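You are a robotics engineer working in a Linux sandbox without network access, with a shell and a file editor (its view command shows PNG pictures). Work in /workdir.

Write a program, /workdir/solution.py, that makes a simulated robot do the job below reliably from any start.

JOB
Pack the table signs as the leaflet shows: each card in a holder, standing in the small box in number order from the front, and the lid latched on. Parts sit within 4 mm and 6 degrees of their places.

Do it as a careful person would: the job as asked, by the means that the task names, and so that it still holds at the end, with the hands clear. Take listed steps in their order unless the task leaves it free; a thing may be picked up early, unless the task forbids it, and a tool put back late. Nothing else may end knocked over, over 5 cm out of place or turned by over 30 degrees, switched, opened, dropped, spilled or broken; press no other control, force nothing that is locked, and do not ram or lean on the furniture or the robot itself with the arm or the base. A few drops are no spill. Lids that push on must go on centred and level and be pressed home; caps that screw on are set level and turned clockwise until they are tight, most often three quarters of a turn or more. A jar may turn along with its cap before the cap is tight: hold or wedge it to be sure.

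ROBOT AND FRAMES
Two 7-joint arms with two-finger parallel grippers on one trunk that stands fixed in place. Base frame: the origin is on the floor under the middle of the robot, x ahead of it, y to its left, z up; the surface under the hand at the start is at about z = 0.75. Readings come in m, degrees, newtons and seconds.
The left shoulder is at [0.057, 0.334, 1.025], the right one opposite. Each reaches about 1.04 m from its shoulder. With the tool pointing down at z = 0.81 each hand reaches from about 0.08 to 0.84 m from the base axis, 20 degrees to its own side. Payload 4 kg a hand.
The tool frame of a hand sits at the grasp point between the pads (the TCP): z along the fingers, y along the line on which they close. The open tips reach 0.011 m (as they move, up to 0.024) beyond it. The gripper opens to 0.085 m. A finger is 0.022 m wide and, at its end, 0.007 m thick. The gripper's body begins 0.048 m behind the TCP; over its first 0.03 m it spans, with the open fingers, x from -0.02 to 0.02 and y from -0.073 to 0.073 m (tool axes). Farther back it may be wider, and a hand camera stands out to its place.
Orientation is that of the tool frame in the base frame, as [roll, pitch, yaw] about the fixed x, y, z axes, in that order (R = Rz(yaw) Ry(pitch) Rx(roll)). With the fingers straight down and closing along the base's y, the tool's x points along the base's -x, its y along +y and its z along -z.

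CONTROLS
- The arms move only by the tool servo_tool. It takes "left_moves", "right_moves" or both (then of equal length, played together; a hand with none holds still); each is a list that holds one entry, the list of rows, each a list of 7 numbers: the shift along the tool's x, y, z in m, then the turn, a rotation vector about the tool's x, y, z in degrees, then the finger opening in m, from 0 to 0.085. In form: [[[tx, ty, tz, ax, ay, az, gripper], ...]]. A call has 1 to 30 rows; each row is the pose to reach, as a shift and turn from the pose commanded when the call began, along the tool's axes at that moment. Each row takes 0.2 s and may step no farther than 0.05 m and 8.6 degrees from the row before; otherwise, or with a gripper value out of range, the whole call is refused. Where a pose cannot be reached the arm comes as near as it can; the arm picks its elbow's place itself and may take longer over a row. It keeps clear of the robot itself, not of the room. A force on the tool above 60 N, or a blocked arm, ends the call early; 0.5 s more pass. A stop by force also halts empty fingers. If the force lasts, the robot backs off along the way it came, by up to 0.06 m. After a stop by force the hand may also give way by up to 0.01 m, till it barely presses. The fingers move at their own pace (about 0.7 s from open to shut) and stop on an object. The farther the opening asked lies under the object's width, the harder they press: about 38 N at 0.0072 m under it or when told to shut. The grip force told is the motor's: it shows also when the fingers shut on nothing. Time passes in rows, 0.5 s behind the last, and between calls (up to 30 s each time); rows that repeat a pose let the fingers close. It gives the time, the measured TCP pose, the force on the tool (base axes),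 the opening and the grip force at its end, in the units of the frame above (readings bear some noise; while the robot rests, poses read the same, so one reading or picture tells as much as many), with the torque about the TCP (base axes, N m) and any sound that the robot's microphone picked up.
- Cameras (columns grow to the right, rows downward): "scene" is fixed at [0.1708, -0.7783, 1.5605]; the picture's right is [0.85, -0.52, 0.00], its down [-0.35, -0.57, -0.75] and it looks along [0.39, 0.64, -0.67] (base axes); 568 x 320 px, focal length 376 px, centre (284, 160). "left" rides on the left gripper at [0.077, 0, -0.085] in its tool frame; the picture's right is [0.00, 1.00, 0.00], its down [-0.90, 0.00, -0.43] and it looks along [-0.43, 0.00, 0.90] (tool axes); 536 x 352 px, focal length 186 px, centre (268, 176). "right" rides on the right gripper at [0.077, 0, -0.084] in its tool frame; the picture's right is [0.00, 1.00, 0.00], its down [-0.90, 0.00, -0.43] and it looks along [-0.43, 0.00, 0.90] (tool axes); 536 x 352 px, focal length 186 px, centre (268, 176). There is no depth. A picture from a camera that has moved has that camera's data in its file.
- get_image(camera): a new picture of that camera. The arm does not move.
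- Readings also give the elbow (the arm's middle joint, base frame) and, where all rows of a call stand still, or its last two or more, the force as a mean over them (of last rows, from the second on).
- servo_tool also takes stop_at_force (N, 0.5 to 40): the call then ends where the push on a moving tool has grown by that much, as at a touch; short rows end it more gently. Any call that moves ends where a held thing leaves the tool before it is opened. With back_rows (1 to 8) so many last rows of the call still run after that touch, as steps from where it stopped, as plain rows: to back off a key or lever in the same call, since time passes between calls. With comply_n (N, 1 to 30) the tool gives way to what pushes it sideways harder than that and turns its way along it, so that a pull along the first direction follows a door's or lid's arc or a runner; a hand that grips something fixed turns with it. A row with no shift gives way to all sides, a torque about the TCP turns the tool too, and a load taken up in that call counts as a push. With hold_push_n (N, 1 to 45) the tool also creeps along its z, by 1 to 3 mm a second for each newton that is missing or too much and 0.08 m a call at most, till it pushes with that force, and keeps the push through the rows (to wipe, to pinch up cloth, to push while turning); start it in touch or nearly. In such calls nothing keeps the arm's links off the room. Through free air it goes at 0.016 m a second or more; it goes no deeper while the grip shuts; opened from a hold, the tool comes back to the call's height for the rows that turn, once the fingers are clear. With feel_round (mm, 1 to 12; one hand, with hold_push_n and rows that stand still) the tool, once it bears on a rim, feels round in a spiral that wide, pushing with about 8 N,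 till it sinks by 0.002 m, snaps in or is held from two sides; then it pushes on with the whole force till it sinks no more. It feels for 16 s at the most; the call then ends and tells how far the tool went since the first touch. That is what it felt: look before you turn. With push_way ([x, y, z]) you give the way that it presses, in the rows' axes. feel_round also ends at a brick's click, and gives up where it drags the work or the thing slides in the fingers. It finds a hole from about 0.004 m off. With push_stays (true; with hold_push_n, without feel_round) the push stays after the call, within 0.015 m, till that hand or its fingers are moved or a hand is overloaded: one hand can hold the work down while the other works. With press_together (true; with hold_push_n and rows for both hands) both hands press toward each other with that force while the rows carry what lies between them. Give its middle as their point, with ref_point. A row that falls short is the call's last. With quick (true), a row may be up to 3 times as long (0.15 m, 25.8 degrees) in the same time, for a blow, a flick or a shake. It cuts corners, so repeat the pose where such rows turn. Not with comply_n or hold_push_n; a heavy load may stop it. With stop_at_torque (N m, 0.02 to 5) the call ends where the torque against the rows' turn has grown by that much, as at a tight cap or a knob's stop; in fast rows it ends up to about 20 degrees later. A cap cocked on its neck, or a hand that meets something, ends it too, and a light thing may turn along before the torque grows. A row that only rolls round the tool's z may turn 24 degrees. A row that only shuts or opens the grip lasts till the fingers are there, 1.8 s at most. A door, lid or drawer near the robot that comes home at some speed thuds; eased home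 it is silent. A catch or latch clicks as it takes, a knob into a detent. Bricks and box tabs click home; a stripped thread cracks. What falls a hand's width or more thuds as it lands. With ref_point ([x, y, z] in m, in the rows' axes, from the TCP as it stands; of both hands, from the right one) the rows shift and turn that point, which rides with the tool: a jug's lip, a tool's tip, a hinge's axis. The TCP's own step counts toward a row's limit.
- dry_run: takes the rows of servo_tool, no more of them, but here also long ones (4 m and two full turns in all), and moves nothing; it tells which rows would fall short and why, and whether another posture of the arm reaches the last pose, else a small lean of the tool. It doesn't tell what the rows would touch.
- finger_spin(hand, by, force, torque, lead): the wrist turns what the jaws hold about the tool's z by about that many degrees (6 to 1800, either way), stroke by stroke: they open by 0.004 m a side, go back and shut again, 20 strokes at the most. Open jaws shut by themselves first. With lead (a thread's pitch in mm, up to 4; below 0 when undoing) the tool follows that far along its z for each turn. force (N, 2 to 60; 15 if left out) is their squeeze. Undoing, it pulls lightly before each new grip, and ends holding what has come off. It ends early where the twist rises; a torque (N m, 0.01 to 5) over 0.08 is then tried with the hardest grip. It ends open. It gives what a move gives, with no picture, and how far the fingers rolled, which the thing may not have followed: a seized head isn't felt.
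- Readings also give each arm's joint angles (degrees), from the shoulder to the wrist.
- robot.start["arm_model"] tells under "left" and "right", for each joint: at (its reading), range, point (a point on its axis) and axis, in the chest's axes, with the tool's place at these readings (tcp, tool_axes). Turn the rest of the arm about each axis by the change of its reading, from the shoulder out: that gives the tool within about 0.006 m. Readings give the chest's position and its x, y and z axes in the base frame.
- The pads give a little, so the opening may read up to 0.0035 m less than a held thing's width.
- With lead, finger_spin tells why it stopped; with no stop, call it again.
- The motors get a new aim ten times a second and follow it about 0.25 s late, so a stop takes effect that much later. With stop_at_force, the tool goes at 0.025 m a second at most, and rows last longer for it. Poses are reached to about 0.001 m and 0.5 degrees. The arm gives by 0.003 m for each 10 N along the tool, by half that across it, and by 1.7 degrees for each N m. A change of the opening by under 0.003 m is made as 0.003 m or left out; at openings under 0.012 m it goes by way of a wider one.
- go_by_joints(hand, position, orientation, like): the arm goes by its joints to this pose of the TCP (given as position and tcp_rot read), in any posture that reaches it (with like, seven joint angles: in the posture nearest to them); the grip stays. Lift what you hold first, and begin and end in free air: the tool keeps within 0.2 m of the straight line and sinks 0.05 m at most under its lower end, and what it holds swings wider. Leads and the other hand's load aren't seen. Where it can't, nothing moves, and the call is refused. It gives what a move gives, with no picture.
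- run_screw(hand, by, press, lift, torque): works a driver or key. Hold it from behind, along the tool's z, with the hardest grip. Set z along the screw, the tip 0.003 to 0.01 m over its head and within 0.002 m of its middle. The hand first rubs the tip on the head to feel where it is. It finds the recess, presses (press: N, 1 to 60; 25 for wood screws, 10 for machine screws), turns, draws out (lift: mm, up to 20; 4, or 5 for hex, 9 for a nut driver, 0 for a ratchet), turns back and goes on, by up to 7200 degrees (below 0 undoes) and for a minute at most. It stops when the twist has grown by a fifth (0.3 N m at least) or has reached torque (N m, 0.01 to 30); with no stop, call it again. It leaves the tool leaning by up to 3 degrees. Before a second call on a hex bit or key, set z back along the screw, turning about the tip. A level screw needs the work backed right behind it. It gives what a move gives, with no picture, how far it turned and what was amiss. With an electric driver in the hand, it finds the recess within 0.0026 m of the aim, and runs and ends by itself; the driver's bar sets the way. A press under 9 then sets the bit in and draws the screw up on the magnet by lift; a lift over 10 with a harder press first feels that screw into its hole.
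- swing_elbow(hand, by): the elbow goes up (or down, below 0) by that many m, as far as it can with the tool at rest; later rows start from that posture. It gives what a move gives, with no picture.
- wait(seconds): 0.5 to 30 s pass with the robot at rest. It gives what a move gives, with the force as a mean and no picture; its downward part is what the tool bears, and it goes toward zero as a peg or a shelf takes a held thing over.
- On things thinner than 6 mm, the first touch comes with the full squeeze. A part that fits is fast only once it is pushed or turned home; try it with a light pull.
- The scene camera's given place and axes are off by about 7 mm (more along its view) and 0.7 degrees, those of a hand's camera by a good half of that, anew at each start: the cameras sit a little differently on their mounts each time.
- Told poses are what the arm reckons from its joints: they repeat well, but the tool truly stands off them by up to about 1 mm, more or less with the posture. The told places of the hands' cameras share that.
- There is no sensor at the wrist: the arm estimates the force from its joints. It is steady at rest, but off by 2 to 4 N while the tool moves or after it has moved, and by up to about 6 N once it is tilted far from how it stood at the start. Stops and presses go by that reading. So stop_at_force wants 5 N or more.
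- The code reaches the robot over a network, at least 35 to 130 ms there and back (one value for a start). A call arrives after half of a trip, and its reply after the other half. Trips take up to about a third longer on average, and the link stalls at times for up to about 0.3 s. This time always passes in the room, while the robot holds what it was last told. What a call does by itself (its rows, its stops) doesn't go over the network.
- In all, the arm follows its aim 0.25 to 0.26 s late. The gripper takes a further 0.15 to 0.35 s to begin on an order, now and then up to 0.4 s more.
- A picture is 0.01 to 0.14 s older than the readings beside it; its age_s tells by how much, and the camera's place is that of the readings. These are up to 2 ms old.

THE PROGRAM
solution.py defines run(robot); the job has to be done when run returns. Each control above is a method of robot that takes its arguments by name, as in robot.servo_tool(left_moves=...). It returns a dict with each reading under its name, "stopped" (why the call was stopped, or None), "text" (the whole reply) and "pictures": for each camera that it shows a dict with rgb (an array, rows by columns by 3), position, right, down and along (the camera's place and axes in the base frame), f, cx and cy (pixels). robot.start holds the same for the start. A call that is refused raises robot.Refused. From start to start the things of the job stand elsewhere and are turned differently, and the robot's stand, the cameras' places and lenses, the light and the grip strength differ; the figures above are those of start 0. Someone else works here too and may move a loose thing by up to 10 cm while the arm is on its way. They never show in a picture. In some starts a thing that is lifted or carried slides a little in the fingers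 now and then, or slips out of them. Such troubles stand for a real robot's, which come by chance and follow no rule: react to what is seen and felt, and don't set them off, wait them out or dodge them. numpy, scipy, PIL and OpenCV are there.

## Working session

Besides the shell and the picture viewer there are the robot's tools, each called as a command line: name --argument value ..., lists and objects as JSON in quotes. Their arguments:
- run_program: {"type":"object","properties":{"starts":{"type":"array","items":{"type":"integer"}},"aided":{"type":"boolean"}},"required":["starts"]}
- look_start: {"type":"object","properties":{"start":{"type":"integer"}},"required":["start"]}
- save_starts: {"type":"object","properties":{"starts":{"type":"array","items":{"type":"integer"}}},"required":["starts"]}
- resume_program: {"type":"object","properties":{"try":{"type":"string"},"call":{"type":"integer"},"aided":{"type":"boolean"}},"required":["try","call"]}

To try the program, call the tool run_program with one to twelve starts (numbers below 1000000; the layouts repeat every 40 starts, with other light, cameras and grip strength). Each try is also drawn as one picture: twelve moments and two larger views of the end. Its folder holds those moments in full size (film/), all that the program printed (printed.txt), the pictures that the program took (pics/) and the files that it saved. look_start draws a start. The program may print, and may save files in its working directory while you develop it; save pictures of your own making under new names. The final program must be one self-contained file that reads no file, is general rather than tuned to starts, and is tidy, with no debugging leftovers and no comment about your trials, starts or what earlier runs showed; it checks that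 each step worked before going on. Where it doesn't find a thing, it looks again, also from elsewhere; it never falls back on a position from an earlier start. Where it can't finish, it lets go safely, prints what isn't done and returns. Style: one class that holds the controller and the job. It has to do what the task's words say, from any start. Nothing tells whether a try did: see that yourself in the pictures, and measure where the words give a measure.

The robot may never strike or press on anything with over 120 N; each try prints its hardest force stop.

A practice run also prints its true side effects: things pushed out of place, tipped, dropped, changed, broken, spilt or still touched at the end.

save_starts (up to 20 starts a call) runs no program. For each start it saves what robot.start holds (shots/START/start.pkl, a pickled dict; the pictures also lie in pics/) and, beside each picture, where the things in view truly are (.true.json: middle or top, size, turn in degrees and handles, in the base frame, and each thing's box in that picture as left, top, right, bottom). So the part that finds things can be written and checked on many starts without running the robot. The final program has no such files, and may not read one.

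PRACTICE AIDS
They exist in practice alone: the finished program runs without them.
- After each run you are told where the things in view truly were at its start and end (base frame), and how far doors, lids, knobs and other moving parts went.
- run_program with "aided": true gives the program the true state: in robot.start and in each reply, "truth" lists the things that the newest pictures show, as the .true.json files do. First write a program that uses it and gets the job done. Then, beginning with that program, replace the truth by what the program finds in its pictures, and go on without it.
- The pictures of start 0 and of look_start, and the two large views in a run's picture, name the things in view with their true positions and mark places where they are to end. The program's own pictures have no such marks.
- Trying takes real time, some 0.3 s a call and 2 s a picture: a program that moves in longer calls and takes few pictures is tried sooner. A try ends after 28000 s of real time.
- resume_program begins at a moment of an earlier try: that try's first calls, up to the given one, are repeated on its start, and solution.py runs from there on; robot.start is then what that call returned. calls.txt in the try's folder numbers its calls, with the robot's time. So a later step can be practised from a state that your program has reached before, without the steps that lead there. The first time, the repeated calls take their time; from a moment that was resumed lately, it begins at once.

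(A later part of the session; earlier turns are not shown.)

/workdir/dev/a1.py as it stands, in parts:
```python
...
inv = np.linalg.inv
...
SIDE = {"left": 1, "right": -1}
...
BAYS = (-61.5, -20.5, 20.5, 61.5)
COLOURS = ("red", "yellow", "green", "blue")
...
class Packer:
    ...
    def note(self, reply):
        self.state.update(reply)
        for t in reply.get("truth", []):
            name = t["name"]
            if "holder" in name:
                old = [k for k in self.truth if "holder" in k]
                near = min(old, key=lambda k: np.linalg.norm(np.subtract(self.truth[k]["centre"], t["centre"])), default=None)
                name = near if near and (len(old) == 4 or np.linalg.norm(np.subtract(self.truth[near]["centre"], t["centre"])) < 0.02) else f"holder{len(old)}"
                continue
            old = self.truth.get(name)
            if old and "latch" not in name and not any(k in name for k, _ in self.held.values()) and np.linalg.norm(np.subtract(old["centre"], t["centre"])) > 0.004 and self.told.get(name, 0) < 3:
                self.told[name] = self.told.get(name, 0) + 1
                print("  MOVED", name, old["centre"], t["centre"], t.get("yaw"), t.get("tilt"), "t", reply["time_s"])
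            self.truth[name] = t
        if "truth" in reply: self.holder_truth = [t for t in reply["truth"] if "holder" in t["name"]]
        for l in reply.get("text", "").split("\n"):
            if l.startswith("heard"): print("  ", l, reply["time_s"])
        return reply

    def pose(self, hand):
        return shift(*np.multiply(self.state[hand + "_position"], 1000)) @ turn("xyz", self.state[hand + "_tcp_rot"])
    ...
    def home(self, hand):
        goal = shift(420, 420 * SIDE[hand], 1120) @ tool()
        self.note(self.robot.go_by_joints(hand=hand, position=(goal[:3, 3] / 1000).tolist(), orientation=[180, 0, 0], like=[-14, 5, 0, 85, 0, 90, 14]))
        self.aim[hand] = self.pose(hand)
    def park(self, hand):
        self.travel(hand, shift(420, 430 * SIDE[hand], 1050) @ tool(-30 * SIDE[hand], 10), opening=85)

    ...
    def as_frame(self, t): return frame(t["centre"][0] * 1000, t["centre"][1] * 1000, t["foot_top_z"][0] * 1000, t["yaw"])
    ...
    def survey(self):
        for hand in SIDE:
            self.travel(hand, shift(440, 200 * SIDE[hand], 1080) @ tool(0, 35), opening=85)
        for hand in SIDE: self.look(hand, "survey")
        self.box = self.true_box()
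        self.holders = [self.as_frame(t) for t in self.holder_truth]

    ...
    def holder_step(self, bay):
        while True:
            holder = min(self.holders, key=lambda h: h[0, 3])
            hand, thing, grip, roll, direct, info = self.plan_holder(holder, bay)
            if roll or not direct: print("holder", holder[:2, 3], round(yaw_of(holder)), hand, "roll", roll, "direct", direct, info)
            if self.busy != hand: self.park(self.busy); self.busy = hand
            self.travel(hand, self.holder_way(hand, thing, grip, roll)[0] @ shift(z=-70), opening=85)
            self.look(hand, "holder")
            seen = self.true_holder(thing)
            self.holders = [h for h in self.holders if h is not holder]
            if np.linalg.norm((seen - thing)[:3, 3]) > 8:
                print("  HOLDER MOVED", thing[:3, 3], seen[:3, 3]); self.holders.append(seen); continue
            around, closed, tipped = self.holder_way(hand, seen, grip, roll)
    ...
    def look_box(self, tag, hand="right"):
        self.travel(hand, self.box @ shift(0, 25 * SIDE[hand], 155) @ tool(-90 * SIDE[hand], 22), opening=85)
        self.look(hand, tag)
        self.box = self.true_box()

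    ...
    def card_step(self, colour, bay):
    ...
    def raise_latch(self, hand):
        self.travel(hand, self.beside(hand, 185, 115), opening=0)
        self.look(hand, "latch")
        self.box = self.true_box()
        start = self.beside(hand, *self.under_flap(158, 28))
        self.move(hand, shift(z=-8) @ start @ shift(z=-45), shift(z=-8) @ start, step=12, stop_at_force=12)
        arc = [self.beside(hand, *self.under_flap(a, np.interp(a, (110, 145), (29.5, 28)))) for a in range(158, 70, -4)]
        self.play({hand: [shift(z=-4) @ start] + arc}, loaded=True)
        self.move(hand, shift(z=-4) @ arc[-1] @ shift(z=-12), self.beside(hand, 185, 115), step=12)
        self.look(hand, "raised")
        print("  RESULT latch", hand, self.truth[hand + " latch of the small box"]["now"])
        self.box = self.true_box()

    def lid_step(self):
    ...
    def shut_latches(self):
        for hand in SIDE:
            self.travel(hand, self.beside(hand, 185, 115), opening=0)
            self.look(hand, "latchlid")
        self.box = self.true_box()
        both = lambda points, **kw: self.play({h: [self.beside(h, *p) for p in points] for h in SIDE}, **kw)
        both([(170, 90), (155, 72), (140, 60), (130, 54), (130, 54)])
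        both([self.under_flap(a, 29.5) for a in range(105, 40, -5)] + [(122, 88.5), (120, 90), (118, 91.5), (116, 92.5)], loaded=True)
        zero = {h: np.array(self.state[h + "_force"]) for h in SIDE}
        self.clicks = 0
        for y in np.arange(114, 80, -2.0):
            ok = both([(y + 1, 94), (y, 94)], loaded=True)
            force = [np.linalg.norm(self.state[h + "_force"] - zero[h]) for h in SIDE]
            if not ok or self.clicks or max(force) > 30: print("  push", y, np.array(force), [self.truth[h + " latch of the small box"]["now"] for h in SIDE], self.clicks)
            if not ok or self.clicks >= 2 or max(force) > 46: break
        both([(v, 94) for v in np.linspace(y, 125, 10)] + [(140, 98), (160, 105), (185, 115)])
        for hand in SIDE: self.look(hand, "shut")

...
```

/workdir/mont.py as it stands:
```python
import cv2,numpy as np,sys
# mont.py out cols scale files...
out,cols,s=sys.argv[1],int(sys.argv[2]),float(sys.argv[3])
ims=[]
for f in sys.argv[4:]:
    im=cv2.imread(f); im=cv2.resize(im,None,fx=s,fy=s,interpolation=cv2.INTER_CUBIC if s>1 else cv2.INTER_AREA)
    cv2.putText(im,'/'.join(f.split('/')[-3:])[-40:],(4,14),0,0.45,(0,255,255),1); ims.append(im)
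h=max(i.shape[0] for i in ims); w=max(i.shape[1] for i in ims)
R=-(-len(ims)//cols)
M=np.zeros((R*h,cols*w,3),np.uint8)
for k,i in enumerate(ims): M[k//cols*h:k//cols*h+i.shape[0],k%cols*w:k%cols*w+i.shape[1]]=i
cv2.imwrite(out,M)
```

run_program --starts '[41,43,51,54,59,71]' --aided true

```text
start 41: the program crashed; ended at 81 s after 51 calls; force stops 0; side effects: none; picture: runs/026_start41/film.png
truly, at the start (base frame, m): small clear box middle [0.675, -0.17, 0.797], turned -94.0 degrees; lid with the black handle middle [0.662, -0.463, 0.769], turned 3.0 degrees; acrylic sign holder middle [0.552, 0.058, 0.781], turned -83.0 degrees; red table card middle [0.621, 0.24, 0.791], turned 7.0 degrees; acrylic sign holder middle [0.623, 0.065, 0.781], turned -93.0 degrees; yellow table card middle [0.629, 0.18, 0.791], turned 7.0 degrees; acrylic sign holder middle [0.698, 0.048, 0.781], turned -97.0 degrees; green table card middle [0.617, 0.27, 0.791], turned 7.0 degrees; acrylic sign holder middle [0.846, -0.012, 0.781], turned -95.0 degrees; blue table card middle [0.626, 0.206, 0.791], turned 7.0 degrees; right latch of the small box middle [0.667, -0.284, 0.81], turned to 158.0 degrees (shut 0.0, open 158.0); left latch of the small box middle [0.683, -0.057, 0.81], turned to 158.0 degrees (shut 0.0, open 158.0); card rack middle [0.623, 0.223, 0.76], turned 7.0 degrees
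truly, at the end (base frame, m): small clear box middle [0.675, -0.17, 0.797], turned -94.0 degrees; lid with the black handle middle [0.662, -0.463, 0.769], turned 3.0 degrees; acrylic sign holder middle [0.737, -0.174, 0.785], turned -94.0 degrees; red table card middle [0.621, 0.24, 0.791], turned 7.0 degrees; acrylic sign holder middle [0.614, -0.166, 0.785], turned -94.0 degrees; yellow table card middle [0.629, 0.18, 0.791], turned 7.0 degrees; acrylic sign holder middle [0.755, 0.118, 0.781], turned -98.0 degrees; green table card middle [0.617, 0.27, 0.791], turned 7.0 degrees; acrylic sign holder middle [0.846, -0.012, 0.781], turned -95.0 degrees; blue table card middle [0.626, 0.206, 0.791], turned 7.0 degrees; left latch of the small box middle [0.683, -0.057, 0.81], turned to 157.9 degrees (shut 0.0, open 158.0); card rack middle [0.623, 0.223, 0.76], turned 7.0 degrees; brown kit box left front ear middle [0.567, 0.491, 0.751], turned to -0.0 degrees (shut 90.0, open 0.0); right latch of the small box middle [0.667, -0.284, 0.81], turned to 157.9 degrees (shut 0.0, open 158.0); marker pack middle [0.615, 0.335, 0.759], turned -3.0 degrees; red timer middle [0.765, 0.335, 0.759], turned -95.0 degrees
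truly, parts that move: right latch of the small box turns from 0 (shut) to 158 (open) degrees: 158 at the start, 157.9 to 158 on the way, 157.9 at the end; left latch of the small box turns from 0 (shut) to 158 (open) degrees: 158 at the start, 157.9 to 158 on the way, 157.9 at the end; brown kit box left front ear turns from 90 (shut) to 0 (open) degrees: -0 at the start, -0 to -0 on the way, -0 at the end; brown kit box left side turns from 90 (shut) to 0 (open) degrees: 0 at the start, 0 to 0 on the way, 0 at the end; brown kit box inner wall turns from 90 (shut) to 0 (open) degrees: -0 at the start, -0 to -0 on the way, -0 at the end
  MISS right [ 1.3  1.  -2.6] [694.   32.3 886.8] [83.  9. -0.] [ 24.  69. -19.  20.  11.  87.  53.] []
  MISS right [-1.6  0.   3.4] [695.1  33.  889.6] [82.8  9.  -0. ] [ 24.  69. -19.  20.  11.  87.  53.] []
  gap 0.0 [0.3, -1.9, 0.3]
  SLIP holder right d [  89.4  -67.  -117.4] tilt 0 want 0.1 gap 0.0 t 80.7 at [0.755, 0.118, 0.781]
Traceback (most recent call last):
  File "solution.py", line 426, in run
    Packer(robot).run()
    ~~~~~~~~~~~~~~~~~^^
  File "solution.py", line 414, in run
    for bay in (BAYS[3], BAYS[0], BAYS[1], BAYS[2]): self.holder_step(bay)
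                                                     ~~~~~~~~~~~~~~~~^^^^^
  File "solution.py", line 236, in holder_step
    held = self.fix_held(hand)
  File "solution.py", line 160, in fix_held
    if np.linalg.norm(d) > 30: raise RuntimeError("dropped " + name)
                               ^^^^^^^^^^^^^^^^^^^^^^^^^^^^^^^^^^^^^
RuntimeError: dropped holder

start 43: the program ran to its end; ended at 355 s after 226 calls; force stops 0; side effects: none; picture: runs/026_start43/film.png
truly, at the start (base frame, m): small clear box middle [0.607, -0.134, 0.797], turned -92.0 degrees; lid with the black handle middle [0.646, -0.438, 0.769], turned 175.0 degrees; acrylic sign holder middle [0.513, 0.16, 0.781], turned 91.0 degrees; red table card middle [0.706, 0.272, 0.791], turned -7.0 degrees; acrylic sign holder middle [0.582, 0.077, 0.781], turned -91.0 degrees; yellow table card middle [0.699, 0.212, 0.791], turned -7.0 degrees; acrylic sign holder middle [0.664, 0.096, 0.781], turned -85.0 degrees; green table card middle [0.71, 0.302, 0.791], turned -7.0 degrees; acrylic sign holder middle [0.812, 0.062, 0.781], turned -73.0 degrees; blue table card middle [0.702, 0.238, 0.791], turned -7.0 degrees; right latch of the small box middle [0.603, -0.247, 0.81], turned to 158.0 degrees (shut 0.0, open 158.0); left latch of the small box middle [0.611, -0.02, 0.81], turned to 158.0 degrees (shut 0.0, open 158.0); table sign leaflet middle [0.85, -0.305, 0.895], turned -88.0 degrees; brown kit box left front ear middle [0.517, 0.541, 0.751], turned to -0.0 degrees (shut 90.0, open 0.0); brown kit box left side middle [0.517, 0.663, 0.751], turned to 0.0 degrees (shut 90.0, open 0.0)
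truly, at the end (base frame, m): small clear box middle [0.608, -0.133, 0.797], turned -92.0 degrees; lid with the black handle middle [0.607, -0.134, 0.85], turned -92.0 degrees; acrylic sign holder middle [0.669, -0.135, 0.785], turned 88.0 degrees; red table card middle [0.546, -0.13, 0.793], turned -92.0 degrees; acrylic sign holder middle [0.547, -0.13, 0.785], turned -92.0 degrees; yellow table card middle [0.587, -0.132, 0.793], turned -92.0 degrees; acrylic sign holder middle [0.588, -0.132, 0.785], turned -92.0 degrees; green table card middle [0.627, -0.134, 0.793], turned -92.0 degrees; acrylic sign holder middle [0.628, -0.134, 0.785], turned -92.0 degrees; blue table card middle [0.669, -0.135, 0.793], turned -92.0 degrees; marker pack middle [0.565, 0.385, 0.759], turned -3.0 degrees; brown kit box left front ear middle [0.517, 0.541, 0.751], turned to -0.0 degrees (shut 90.0, open 0.0); right latch of the small box middle [0.604, -0.24, 0.84], turned to -0.0 degrees (shut 0.0, open 158.0); brown kit box inner wall middle [0.64, 0.481, 0.751], turned to -0.0 degrees (shut 90.0, open 0.0); brown kit box wall top middle [0.64, 0.51, 0.751], turned to -0.0 degrees (shut 90.0, open 0.0); brown kit box front wall middle [0.64, 0.54, 0.751], turned to -0.0 degrees (shut 90.0, open 0.0)
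truly, parts that move: right latch of the small box turns from 0 (shut) to 158 (open) degrees: 158 at the start, -0 to 158 on the way, -0 at the end; left latch of the small box turns from 0 (shut) to 158 (open) degrees: 158 at the start, -0 to 158 on the way, -0 at the end; brown kit box left front ear turns from 90 (shut) to 0 (open) degrees: -0 at the start, -0 to -0 on the way, -0 at the end; brown kit box left side turns from 90 (shut) to 0 (open) degrees: 0 at the start, 0 to 0 on the way, 0 at the end; brown kit box inner wall turns from 90 (shut) to 0 (open) degrees: -0 at the start, -0 to -0 on the way, -0 at the end; brown kit box wall top turns from 90 (shut) to 0 (open) degrees: -0 at the start, -0 to -0 on the way, -0 at the end; brown kit box front wall turns from 90 (shut) to 0 (open) degrees: -0 at the start, -0 to -0 on the way, -0 at the end; brown kit box right front ear turns from 90 (shut) to 0 (open) degrees: -0 at the start, -0 to -0 on the way, -0 at the end
holder [812.  62.] -73 right roll -24.0 direct True (0, 0, np.float64(49.521138235775766))
  MOVED red table card [0.546, -0.131, 0.816] [0.546, -0.131, 0.793] -92.0 0 t 154.1
  MOVED yellow table card [0.587, -0.133, 0.816] [0.587, -0.133, 0.793] -92.0 0 t 186.2
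  MOVED green table card [0.627, -0.135, 0.815] [0.627, -0.134, 0.793] -92.0 0 t 220.4
  MOVED blue table card [0.669, -0.136, 0.815] [0.669, -0.136, 0.793] -92.0 0 t 252.8
  RESULT latch left 66.7
  RESULT latch right 64.9
lid lean 0 gap 15.6
  set down [0.2 0.1 0.5]
  RESULT lid [-0.  1.  0.] 0 0
   heard: click 340.7
  push 102.0 [15.8 14. ] [6.2, -0.0] 1
  push 100.0 [19.1 15.8] [5.8, -0.0] 1
  push 98.0 [20.6 18.7] [5.5, -0.0] 1
  push 96.0 [23.  20.5] [5.2, -0.0] 1
   heard: click 344.5
  push 94.0 [22.1 22.5] [-0.0, -0.0] 2
  MOVED lid with the black handle [0.611, -0.135, 0.851] [0.607, -0.134, 0.85] -92.0 0 t 347.6
  MOVED red table card [0.55, -0.13, 0.793] [0.546, -0.13, 0.793] -92.0 0 t 347.6
  MOVED yellow table card [0.591, -0.133, 0.793] [0.587, -0.132, 0.793] -92.0 0 t 347.6
  MOVED green table card [0.631, -0.135, 0.793] [0.627, -0.134, 0.793] -92.0 0 t 347.6

start 51: the program ran to its end; ended at 398 s after 252 calls; force stops 0; side effects: none; picture: runs/026_start51/film.png
truly, at the start (base frame, m): small clear box middle [0.671, -0.1, 0.797], turned -82.0 degrees; lid with the black handle middle [0.686, -0.395, 0.769], turned 18.0 degrees; acrylic sign holder middle [0.543, 0.168, 0.781], turned -93.0 degrees; red table card middle [0.657, 0.337, 0.791], turned 6.0 degrees; acrylic sign holder middle [0.641, 0.119, 0.781], turned -102.0 degrees; yellow table card middle [0.663, 0.278, 0.791], turned 6.0 degrees; acrylic sign holder middle [0.715, 0.162, 0.781], turned -87.0 degrees; green table card middle [0.654, 0.367, 0.791], turned 6.0 degrees; acrylic sign holder middle [0.899, 0.064, 0.781], turned -61.0 degrees; blue table card middle [0.66, 0.304, 0.791], turned 6.0 degrees; right latch of the small box middle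 [0.687, -0.212, 0.81], turned to 158.0 degrees (shut 0.0, open 158.0); left latch of the small box middle [0.655, 0.012, 0.81], turned to 158.0 degrees (shut 0.0, open 158.0); card rack middle [0.659, 0.32, 0.76], turned 6.0 degrees; table sign leaflet middle [0.913, -0.289, 0.895], turned -90.0 degrees
truly, at the end (base frame, m): small clear box middle [0.671, -0.1, 0.797], turned -82.0 degrees; lid with the black handle middle [0.671, -0.102, 0.85], turned 98.0 degrees; acrylic sign holder middle [0.732, -0.092, 0.785], turned -82.0 degrees; red table card middle [0.61, -0.108, 0.793], turned -82.0 degrees; acrylic sign holder middle [0.611, -0.108, 0.785], turned -82.0 degrees; yellow table card middle [0.651, -0.102, 0.793], turned -82.0 degrees; acrylic sign holder middle [0.651, -0.103, 0.785], turned -82.0 degrees; green table card middle [0.692, -0.097, 0.793], turned -82.0 degrees; acrylic sign holder middle [0.692, -0.097, 0.785], turned -82.0 degrees; blue table card middle [0.732, -0.093, 0.793], turned -82.0 degrees; marker pack middle [0.615, 0.435, 0.759], turned -3.0 degrees; brown kit box left front ear middle [0.567, 0.591, 0.751], turned to -0.0 degrees (shut 90.0, open 0.0); card rack middle [0.658, 0.323, 0.76], turned 6.0 degrees; right latch of the small box middle [0.686, -0.206, 0.84], turned to -0.0 degrees (shut 0.0, open 158.0); brown kit box inner wall middle [0.69, 0.531, 0.751], turned to -0.0 degrees (shut 90.0, open 0.0); brown kit box front wall middle [0.69, 0.59, 0.751], turned to -0.0 degrees (shut 90.0, open 0.0)
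truly, parts that move: right latch of the small box turns from 0 (shut) to 158 (open) degrees: 158 at the start, -0 to 158 on the way, -0 at the end; left latch of the small box turns from 0 (shut) to 158 (open) degrees: 158 at the start, -0 to 158 on the way, -0 at the end; brown kit box left front ear turns from 90 (shut) to 0 (open) degrees: -0 at the start, -0 to -0 on the way, -0 at the end; brown kit box inner wall turns from 90 (shut) to 0 (open) degrees: -0 at the start, -0 to -0 on the way, -0 at the end; brown kit box wall top turns from 90 (shut) to 0 (open) degrees: -0 at the start, -0 to -0 on the way, -0 at the end; brown kit box front wall turns from 90 (shut) to 0 (open) degrees: -0 at the start, -0 to -0 on the way, -0 at the end; brown kit box right front ear turns from 90 (shut) to 0 (open) degrees: -0 at the start, -0 to -0 on the way, -0 at the end
holder [715. 162.] -87 right roll -12.0 direct True (18, 0, np.float64(54.998008061642494))
holder [899.  64.] -61 left roll 18.0 direct False (25, 0, np.float64(38.50580887371031))
  SLIP holder left d [-1.5  2.5 -1.8] tilt 1 want 0.3 gap 7.2 t 112.5 at [0.717, 0.164, 0.891]
holder [718. 162.] -82 right roll -12.0 direct True (25, 0, np.float64(41.57377959748085))
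  MOVED red table card [0.611, -0.108, 0.815] [0.611, -0.108, 0.793] -82.0 0 t 188.1
  MOVED yellow table card [0.651, -0.102, 0.816] [0.651, -0.103, 0.793] -82.0 0 t 220.2
  MOVED green table card [0.692, -0.097, 0.816] [0.692, -0.097, 0.793] -82.0 0 t 255.1
  MOVED blue table card [0.732, -0.09, 0.815] [0.732, -0.091, 0.793] -82.0 0 t 287.4
  RESULT latch left 65.1
  RESULT latch right 66.2
lid lean 0 gap 15.6
  set down [ 0.5 -0.1  0.4]
  RESULT lid [-0.  0.  0.] 0 0
   heard: click 373.7
  push 110.0 [7.4 6.9] [-0.0, 7.9] 1
  push 108.0 [9.  8.6] [-0.0, 7.7] 1
  push 106.0 [12.2 10.9] [-0.0, 7.4] 1
  push 104.0 [16.  12.4] [-0.0, 7.2] 1
  push 102.0 [18.3 14.1] [-0.0, 7.0] 1
  push 100.0 [20.4 18.1] [-0.0, 6.7] 1
  push 98.0 [22.8 19.7] [-0.0, 6.5] 1
  push 96.0 [26.2 22.5] [-0.0, 6.2] 1
  push 94.0 [27.3 23.7] [-0.0, 6.1] 1
  push 92.0 [30.  26.7] [-0.0, 5.8] 1
  push 90.0 [33.1 28.4] [-0.0, 5.6] 1
  push 88.0 [36.  30.5] [-0.0, 5.3] 1
  push 86.0 [36.7 31.9] [-0.0, 5.2] 1
  MOVED lid with the black handle [0.675, -0.099, 0.851] [0.677, -0.104, 0.851] 96.0 0 t 386.0
  MOVED blue table card [0.737, -0.093, 0.793] [0.738, -0.097, 0.793] -85.0 0 t 386.0
   heard: click 386.0
  push 84.0 [34.5 33.3] [-0.0, -0.0] 2
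  MOVED small clear box [0.677, -0.102, 0.798] [0.671, -0.1, 0.797] -82.0 0 t 389.9
  MOVED lid with the black handle [0.677, -0.104, 0.851] [0.671, -0.102, 0.85] 98.0 0 t 389.9
  MOVED red table card [0.616, -0.108, 0.793] [0.61, -0.108, 0.793] -82.0 0 t 389.9
  MOVED yellow table card [0.657, -0.104, 0.793] [0.651, -0.102, 0.793] -82.0 0 t 389.9
  MOVED green table card [0.698, -0.099, 0.793] [0.692, -0.097, 0.793] -82.0 0 t 389.9
  MOVED blue table card [0.738, -0.097, 0.793] [0.732, -0.093, 0.793] -82.0 0 t 389.9

start 54: the program ran to its end; ended at 392 s after 244 calls; force stops 0; side effects: none; picture: runs/026_start54/film.png
truly, at the start (base frame, m): small clear box middle [0.681, -0.114, 0.797], turned -87.0 degrees; lid with the black handle middle [0.662, -0.43, 0.769], turned -95.0 degrees; acrylic sign holder middle [0.543, 0.151, 0.781], turned -89.0 degrees; red table card middle [0.677, 0.314, 0.791], turned -3.0 degrees; acrylic sign holder middle [0.636, 0.097, 0.781], turned -92.0 degrees; yellow table card middle [0.674, 0.254, 0.791], turned -3.0 degrees; acrylic sign holder middle [0.705, 0.134, 0.781], turned -94.0 degrees; green table card middle [0.678, 0.344, 0.791], turned -3.0 degrees; acrylic sign holder middle [0.885, 0.09, 0.781], turned -64.0 degrees; blue table card middle [0.675, 0.28, 0.791], turned -3.0 degrees; right latch of the small box middle [0.687, -0.228, 0.81], turned to 158.0 degrees (shut 0.0, open 158.0); left latch of the small box middle [0.675, -0.001, 0.81], turned to 158.0 degrees (shut 0.0, open 158.0); card rack middle [0.676, 0.297, 0.76], turned -3.0 degrees
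truly, at the end (base frame, m): small clear box middle [0.681, -0.115, 0.797], turned -88.0 degrees; lid with the black handle middle [0.681, -0.114, 0.85], turned -88.0 degrees; acrylic sign holder middle [0.742, -0.112, 0.785], turned -88.0 degrees; red table card middle [0.619, -0.116, 0.793], turned -89.0 degrees; acrylic sign holder middle [0.62, -0.117, 0.785], turned -89.0 degrees; yellow table card middle [0.661, -0.115, 0.793], turned -88.0 degrees; acrylic sign holder middle [0.661, -0.116, 0.785], turned -88.0 degrees; green table card middle [0.702, -0.112, 0.793], turned -87.0 degrees; acrylic sign holder middle [0.702, -0.113, 0.785], turned -87.0 degrees; blue table card middle [0.742, -0.113, 0.793], turned -88.0 degrees; marker pack middle [0.615, 0.435, 0.759], turned -3.0 degrees; brown kit box left front ear middle [0.567, 0.591, 0.751], turned to -0.0 degrees (shut 90.0, open 0.0); right latch of the small box middle [0.685, -0.222, 0.84], turned to -0.0 degrees (shut 0.0, open 158.0); card rack middle [0.676, 0.301, 0.76], turned -3.0 degrees; brown kit box inner wall middle [0.69, 0.531, 0.751], turned to -0.0 degrees (shut 90.0, open 0.0); brown kit box front wall middle [0.69, 0.59, 0.751], turned to -0.0 degrees (shut 90.0, open 0.0)
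truly, parts that move: right latch of the small box turns from 0 (shut) to 158 (open) degrees: 158 at the start, -0 to 158 on the way, -0 at the end; left latch of the small box turns from 0 (shut) to 158 (open) degrees: 158 at the start, -0 to 158 on the way, -0 at the end; brown kit box left front ear turns from 90 (shut) to 0 (open) degrees: -0 at the start, -0 to -0 on the way, -0 at the end; brown kit box inner wall turns from 90 (shut) to 0 (open) degrees: -0 at the start, -0 to -0 on the way, -0 at the end; brown kit box wall top turns from 90 (shut) to 0 (open) degrees: -0 at the start, -0 to -0 on the way, -0 at the end; brown kit box front wall turns from 90 (shut) to 0 (open) degrees: -0 at the start, -0 to -0 on the way, -0 at the end
holder [885.  90.] -64 left roll 18.0 direct False (25, 0, np.float64(75.20812848780409))
holder [706. 134.] -87 right roll -6.0 direct True (18, 0, np.float64(50.9189541490783))
  MOVED red table card [0.62, -0.117, 0.816] [0.62, -0.117, 0.793] -87.0 0 t 192.4
  MOVED yellow table card [0.661, -0.114, 0.815] [0.661, -0.114, 0.793] -87.0 0 t 225.6
  MOVED green table card [0.702, -0.112, 0.814] [0.702, -0.111, 0.793] -87.0 0 t 261.0
  MOVED blue table card [0.743, -0.111, 0.817] [0.743, -0.111, 0.793] -87.0 0 t 294.0
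  RESULT latch left 66.8
  RESULT latch right 66.4
lid lean 0 gap 15.6
  set down [-0.1  0.   0.8]
  RESULT lid [-0.  0.  0.] 0 0
  MOVED green table card [0.703, -0.112, 0.793] [0.702, -0.116, 0.793] -88.0 0 t 377.6
   heard: click, click 381.6
  push 98.0 [15.3 15.9] [-0.0, -0.0] 2

start 59: the program crashed; ended at 118 s after 73 calls; force stops 0; side effects: none; picture: runs/026_start59/film.png
truly, at the start (base frame, m): small clear box middle [0.698, -0.028, 0.797], turned -90.0 degrees; lid with the black handle middle [0.7, -0.315, 0.769], turned 11.0 degrees; acrylic sign holder middle [0.605, 0.18, 0.781], turned 77.0 degrees; red table card middle [0.646, 0.377, 0.791], turned 15.0 degrees; acrylic sign holder middle [0.687, 0.199, 0.781], turned -97.0 degrees; yellow table card middle [0.662, 0.319, 0.791], turned 15.0 degrees; acrylic sign holder middle [0.775, 0.23, 0.781], turned -97.0 degrees; green table card middle [0.638, 0.406, 0.791], turned 15.0 degrees; acrylic sign holder middle [0.953, 0.12, 0.781], turned -66.0 degrees; blue table card middle [0.655, 0.345, 0.791], turned 15.0 degrees; card rack middle [0.651, 0.361, 0.76], turned 15.0 degrees; right latch of the small box middle [0.699, -0.142, 0.81], turned to 158.0 degrees (shut 0.0, open 158.0); left latch of the small box middle [0.697, 0.085, 0.81], turned to 158.0 degrees (shut 0.0, open 158.0); marker pack middle [0.665, 0.485, 0.759], turned -3.0 degrees
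truly, at the end (base frame, m): small clear box middle [0.698, -0.028, 0.797], turned -90.0 degrees; lid with the black handle middle [0.7, -0.315, 0.769], turned 11.0 degrees; acrylic sign holder middle [0.759, -0.028, 0.785], turned 90.0 degrees; red table card middle [0.646, 0.377, 0.791], turned 15.0 degrees; acrylic sign holder middle [0.636, -0.028, 0.785], turned -90.0 degrees; yellow table card middle [0.662, 0.319, 0.791], turned 15.0 degrees; acrylic sign holder middle [0.692, 0.199, 0.781], turned -88.0 degrees; green table card middle [0.638, 0.406, 0.791], turned 15.0 degrees; acrylic sign holder middle [0.953, 0.12, 0.781], turned -66.0 degrees; blue table card middle [0.655, 0.345, 0.791], turned 15.0 degrees; left latch of the small box middle [0.697, 0.085, 0.81], turned to 157.9 degrees (shut 0.0, open 158.0); card rack middle [0.651, 0.361, 0.76], turned 15.0 degrees; marker pack middle [0.665, 0.485, 0.759], turned -3.0 degrees; right latch of the small box middle [0.698, -0.142, 0.81], turned to 157.9 degrees (shut 0.0, open 158.0); red timer middle [0.815, 0.485, 0.759], turned -95.0 degrees; brown kit box left front ear middle [0.617, 0.641, 0.751], turned to -0.0 degrees (shut 90.0, open 0.0)
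truly, parts that move: right latch of the small box turns from 0 (shut) to 158 (open) degrees: 158 at the start, 157.9 to 158 on the way, 157.9 at the end; left latch of the small box turns from 0 (shut) to 158 (open) degrees: 158 at the start, 157.9 to 158 on the way, 157.9 at the end; brown kit box left front ear turns from 90 (shut) to 0 (open) degrees: -0 at the start, -0 to -0 on the way, -0 at the end; brown kit box inner wall turns from 90 (shut) to 0 (open) degrees: -0 at the start, -0 to -0 on the way, -0 at the end
holder [687. 199.] -97 right roll -6.0 direct True (25, 0, np.float64(31.2294518947732))
holder [775. 230.] -97 left roll 6.0 direct False (0, 0, np.float64(73.82554645609243))
holder [689. 199.] -91 right roll -6.0 direct True (25, 0, np.float64(31.011202899814776))
  SLIP holder right d [  2.9  -2.9 -95.1] tilt 0 want 6.0 gap 0.0 t 117.6 at [0.692, 0.199, 0.781]
  STOP stopped in row 5 (right hand): the held thing left the tool; the commanded pose is now the measured one
Traceback (most recent call last):
  File "solution.py", line 426, in run
    Packer(robot).run()
    ~~~~~~~~~~~~~~~~~^^
  File "solution.py", line 414, in run
    for bay in (BAYS[3], BAYS[0], BAYS[1], BAYS[2]): self.holder_step(bay)
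                                                     ~~~~~~~~~~~~~~~~^^^^^
  File "solution.py", line 236, in holder_step
    held = self.fix_held(hand)
  File "solution.py", line 160, in fix_held
    if np.linalg.norm(d) > 30: raise RuntimeError("dropped " + name)
                               ^^^^^^^^^^^^^^^^^^^^^^^^^^^^^^^^^^^^^
RuntimeError: dropped holder

start 71: the program crashed; ended at 182 s after 117 calls; force stops 0; side effects: none; picture: runs/026_start71/film.png
truly, at the start (base frame, m): small clear box middle [0.577, -0.13, 0.797], turned -87.0 degrees; lid with the black handle middle [0.578, -0.424, 0.769], turned -119.0 degrees; acrylic sign holder middle [0.467, 0.145, 0.781], turned -82.0 degrees; red table card middle [0.567, 0.328, 0.791], turned -10.0 degrees; acrylic sign holder middle [0.531, 0.092, 0.781], turned -90.0 degrees; yellow table card middle [0.556, 0.269, 0.791], turned -10.0 degrees; acrylic sign holder middle [0.596, 0.141, 0.781], turned -84.0 degrees; green table card middle [0.572, 0.358, 0.791], turned -10.0 degrees; acrylic sign holder middle [0.736, 0.083, 0.781], turned -26.0 degrees; blue table card middle [0.561, 0.295, 0.791], turned -10.0 degrees; left latch of the small box middle [0.571, -0.017, 0.81], turned to 158.0 degrees (shut 0.0, open 158.0); right latch of the small box middle [0.583, -0.244, 0.81], turned to 158.0 degrees (shut 0.0, open 158.0); card rack middle [0.564, 0.312, 0.76], turned -10.0 degrees; marker pack middle [0.515, 0.435, 0.759], turned -3.0 degrees
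truly, at the end (base frame, m): small clear box middle [0.577, -0.13, 0.797], turned -87.0 degrees; lid with the black handle middle [0.578, -0.424, 0.769], turned -119.0 degrees; acrylic sign holder middle [0.638, -0.126, 0.785], turned -87.0 degrees; red table card middle [0.517, -0.133, 0.793], turned -87.0 degrees; acrylic sign holder middle [0.516, -0.133, 0.785], turned -87.0 degrees; yellow table card middle [0.569, 0.06, 0.751], turned -14.0 degrees; acrylic sign holder middle [0.557, -0.131, 0.785], turned -87.0 degrees; green table card middle [0.572, 0.358, 0.791], turned -10.0 degrees; acrylic sign holder middle [0.599, -0.129, 0.785], turned 93.0 degrees; blue table card middle [0.561, 0.295, 0.791], turned -10.0 degrees; left latch of the small box middle [0.572, -0.016, 0.81], turned to 157.8 degrees (shut 0.0, open 158.0); right latch of the small box middle [0.583, -0.243, 0.81], turned to 157.8 degrees (shut 0.0, open 158.0); card rack middle [0.564, 0.312, 0.76], turned -10.0 degrees; table sign leaflet middle [0.809, -0.29, 0.895], turned -90.0 degrees; marker pack middle [0.515, 0.435, 0.759], turned -3.0 degrees; red timer middle [0.665, 0.435, 0.759], turned -95.0 degrees
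truly, parts that move: left latch of the small box turns from 0 (shut) to 158 (open) degrees: 158 at the start, 157.8 to 158 on the way, 157.8 at the end; right latch of the small box turns from 0 (shut) to 158 (open) degrees: 158 at the start, 157.8 to 158 on the way, 157.8 at the end; brown kit box left front ear turns from 90 (shut) to 0 (open) degrees: -0 at the start, -0 to -0 on the way, -0 at the end; brown kit box inner wall turns from 90 (shut) to 0 (open) degrees: -0 at the start, -0 to -0 on the way, -0 at the end; brown kit box wall top turns from 90 (shut) to 0 (open) degrees: -0 at the start, -0 to -0 on the way, -0 at the end; brown kit box front wall turns from 90 (shut) to 0 (open) degrees: -0 at the start, -0 to -0 on the way, -0 at the end
holder [736.  83.] -26 right roll 6.0 direct True (18, 0, np.float64(46.09013543535333))
  MOVED red table card [0.516, -0.134, 0.816] [0.517, -0.133, 0.793] -87.0 0 t 160.6
   heard: thud 178.4
  SLIP yellow table left d [  -1.6  -26.2 -148.1] tilt 90 want 0.1 gap 0.0 t 178.4 at [0.569, 0.06, 0.751]
  STOP stopped in row 7 (left hand): the held thing left the tool; the commanded pose is now the measured one
Traceback (most recent call last):
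  File "solution.py", line 426, in run
    Packer(robot).run()
    ~~~~~~~~~~~~~~~~~^^
  File "solution.py", line 417, in run
    for colour, bay in zip(COLOURS, BAYS): self.card_step(colour, bay)
                                           ~~~~~~~~~~~~~~^^^^^^^^^^^^^
  File "solution.py", line 302, in card_step
    self.present(hand)
    ~~~~~~~~~~~~^^^^^^
  File "solution.py", line 275, in present
    self.fix_held(hand)
    ~~~~~~~~~~~~~^^^^^^
  File "solution.py", line 160, in fix_held
    if np.linalg.norm(d) > 30: raise RuntimeError("dropped " + name)
                               ^^^^^^^^^^^^^^^^^^^^^^^^^^^^^^^^^^^^^
RuntimeError: dropped yellow table
```

```bash
cd /workdir; tail -8 runs/026_start59/calls.txt; tail -8 runs/026_start71/calls.txt; tail -9 runs/026_start41/calls.txt; python3 mont.py v/m.png 3 1.0 runs/026_start41/v_016* runs/026_start41/v_017*.png runs/026_start41/v_018*.png 2>/dev/null; ls runs/026_start41/v_01*.png; ls runs/026_start71/film
```

```text
66 108.7 s get_image
67 110.3 s servo_tool
68 113.7 s servo_tool
69 114.5 s servo_tool
70 114.6 s get_image
71 116.0 s servo_tool
72 117.6 s servo_tool
73 117.7 s get_image
110 172.8 s servo_tool
111 174.1 s servo_tool
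112 176.1 s servo_tool
113 176.2 s get_image
114 178.4 s servo_tool
115 181.5 s servo_tool
116 181.6 s get_image
117 181.7 s get_image
43 70.4 s get_image
44 72.7 s servo_tool
45 72.8 s get_image
46 74.4 s servo_tool
47 77.7 s servo_tool
48 77.8 s get_image
49 79.0 s servo_tool
50 80.7 s servo_tool
51 80.8 s get_image
runs/026_start41/v_010_holder.png
runs/026_start41/v_011_around.png
runs/026_start41/v_012_held.png
runs/026_start41/v_013_over.png
runs/026_start41/v_014_low.png
runs/026_start41/v_015_placed.png
runs/026_start41/v_016_holder.png
runs/026_start41/v_017_around.png
runs/026_start41/v_018_held.png
00_0s.png
01_15s.png
02_35s.png
03_46s.png
04_59s.png
05_77s.png
06_88s.png
07_106s.png
08_121s.png
09_139s.png
10_168s.png
11_182s.png
```

View /workdir/runs/026_start71/film.png

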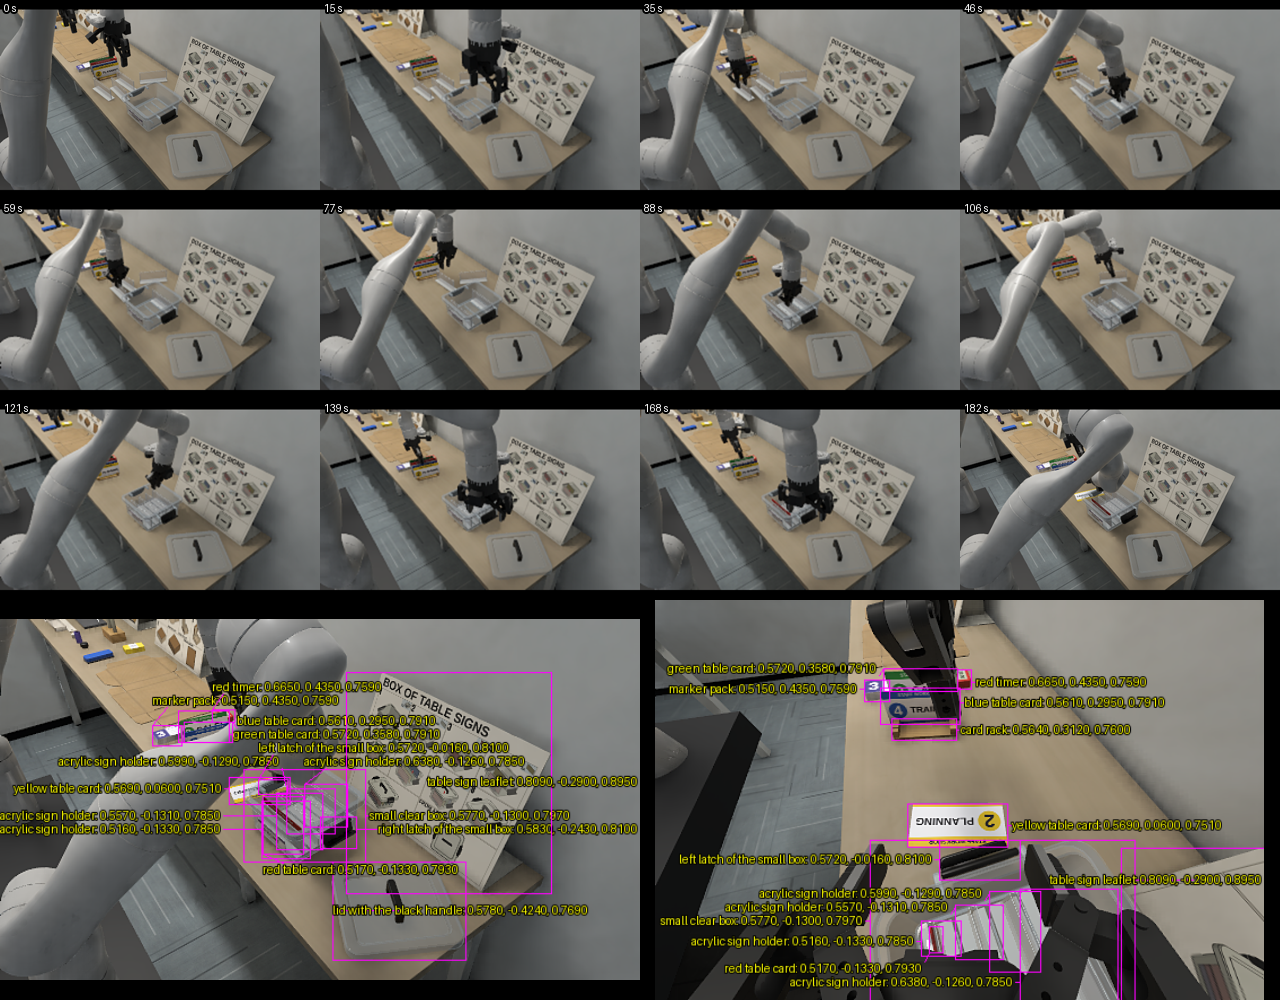

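```bash
cd /workdir; cat > dev/x2.py <<'E'

class Stat(Packer):
    def note(self, reply):
        self.told = {k: 9 for k in self.truth if "rack" not in k} | {k: v for k, v in getattr(self, "told", {}).items() if isinstance(k, tuple) or "rack" in k}
        return super().note(reply)
    def aftermath(self, name):
        for hand in SIDE:
            self.held.pop(hand, None)
            self.aim[hand] = self.pose(hand)
            self.park(hand)
        self.survey()
        ts = self.holder_truth if name == "holder" else [t for k, t in self.truth.items() if name in k]
        for t in ts:
            r = inv(self.box) @ self.as_frame(t)
            print("   AFTER", name, t["centre"], "in box frame", r[:3, 3], "yaw", t["yaw"], "tilt", t["tilt"], t["foot_top_z"])
        self.holders = [self.as_frame(t) for t in self.holder_truth if t["tilt"] < 2 and t["foot_top_z"][0] < 0.752]
        self.park("left"); self.park("right"); self.busy = "right"
    def run(self):
        for hand in SIDE:
            cv2.imwrite(f"v_000_{hand}.png", self.robot.start["pictures"][hand]["rgb"][..., ::-1])
        for hand in SIDE: self.home(hand)
        self.survey()
        self.park("left"); self.busy = "right"
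        self.look_box("box")
        done = []
        for bay in (BAYS[3], BAYS[0], BAYS[1], BAYS[2]):
            for _ in range(3):
                if not self.holders: break
                try: self.holder_step(bay); done.append(bay); break
                except RuntimeError as e: print("TROUBLE", e); self.aftermath("holder")
        self.park("right")
        self.look_box("full", "left")
        for colour, bay in zip(COLOURS, BAYS):
            for _ in range(2):
                if bay not in done or self.truth[colour + " table card"]["tilt"] > 8: break
                try: self.card_step(colour, bay); break
                except RuntimeError as e: print("TROUBLE", e); self.aftermath(colour + " table")
        for hand in SIDE: self.raise_latch(hand)
        self.park("left")
        self.look_box("prelid")
        for _ in range(2):
            try: self.lid_step(); self.shut_latches(); break
            except RuntimeError as e:
                print("TROUBLE", e); self.aftermath("lid")
                if self.truth["lid with the black handle"]["tilt"] > 3: break
        for hand in SIDE: self.park(hand)

def run(robot):
    Stat(robot).run()
E
sed -i 's/if not ok or self.clicks or max(force) > 30: print("  push"/if not ok or self.clicks > 1 or max(force) > 40: print("  push"/; s/if l.startswith("heard"): print/if l.startswith("heard") and "click" not in l: print/' dev/a1.py
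sed -i 's/        print("  RESULT latch", hand/        if abs(self.truth[hand + " latch of the small box"]["now"] - 66) > 5: print("  RESULT latch", hand/; s/            if roll or not direct: print("holder"/            if not direct: print("holder"/' dev/a1.py
cat dev/a1.py dev/x2.py > solution.py
```

```text
(no output)
```

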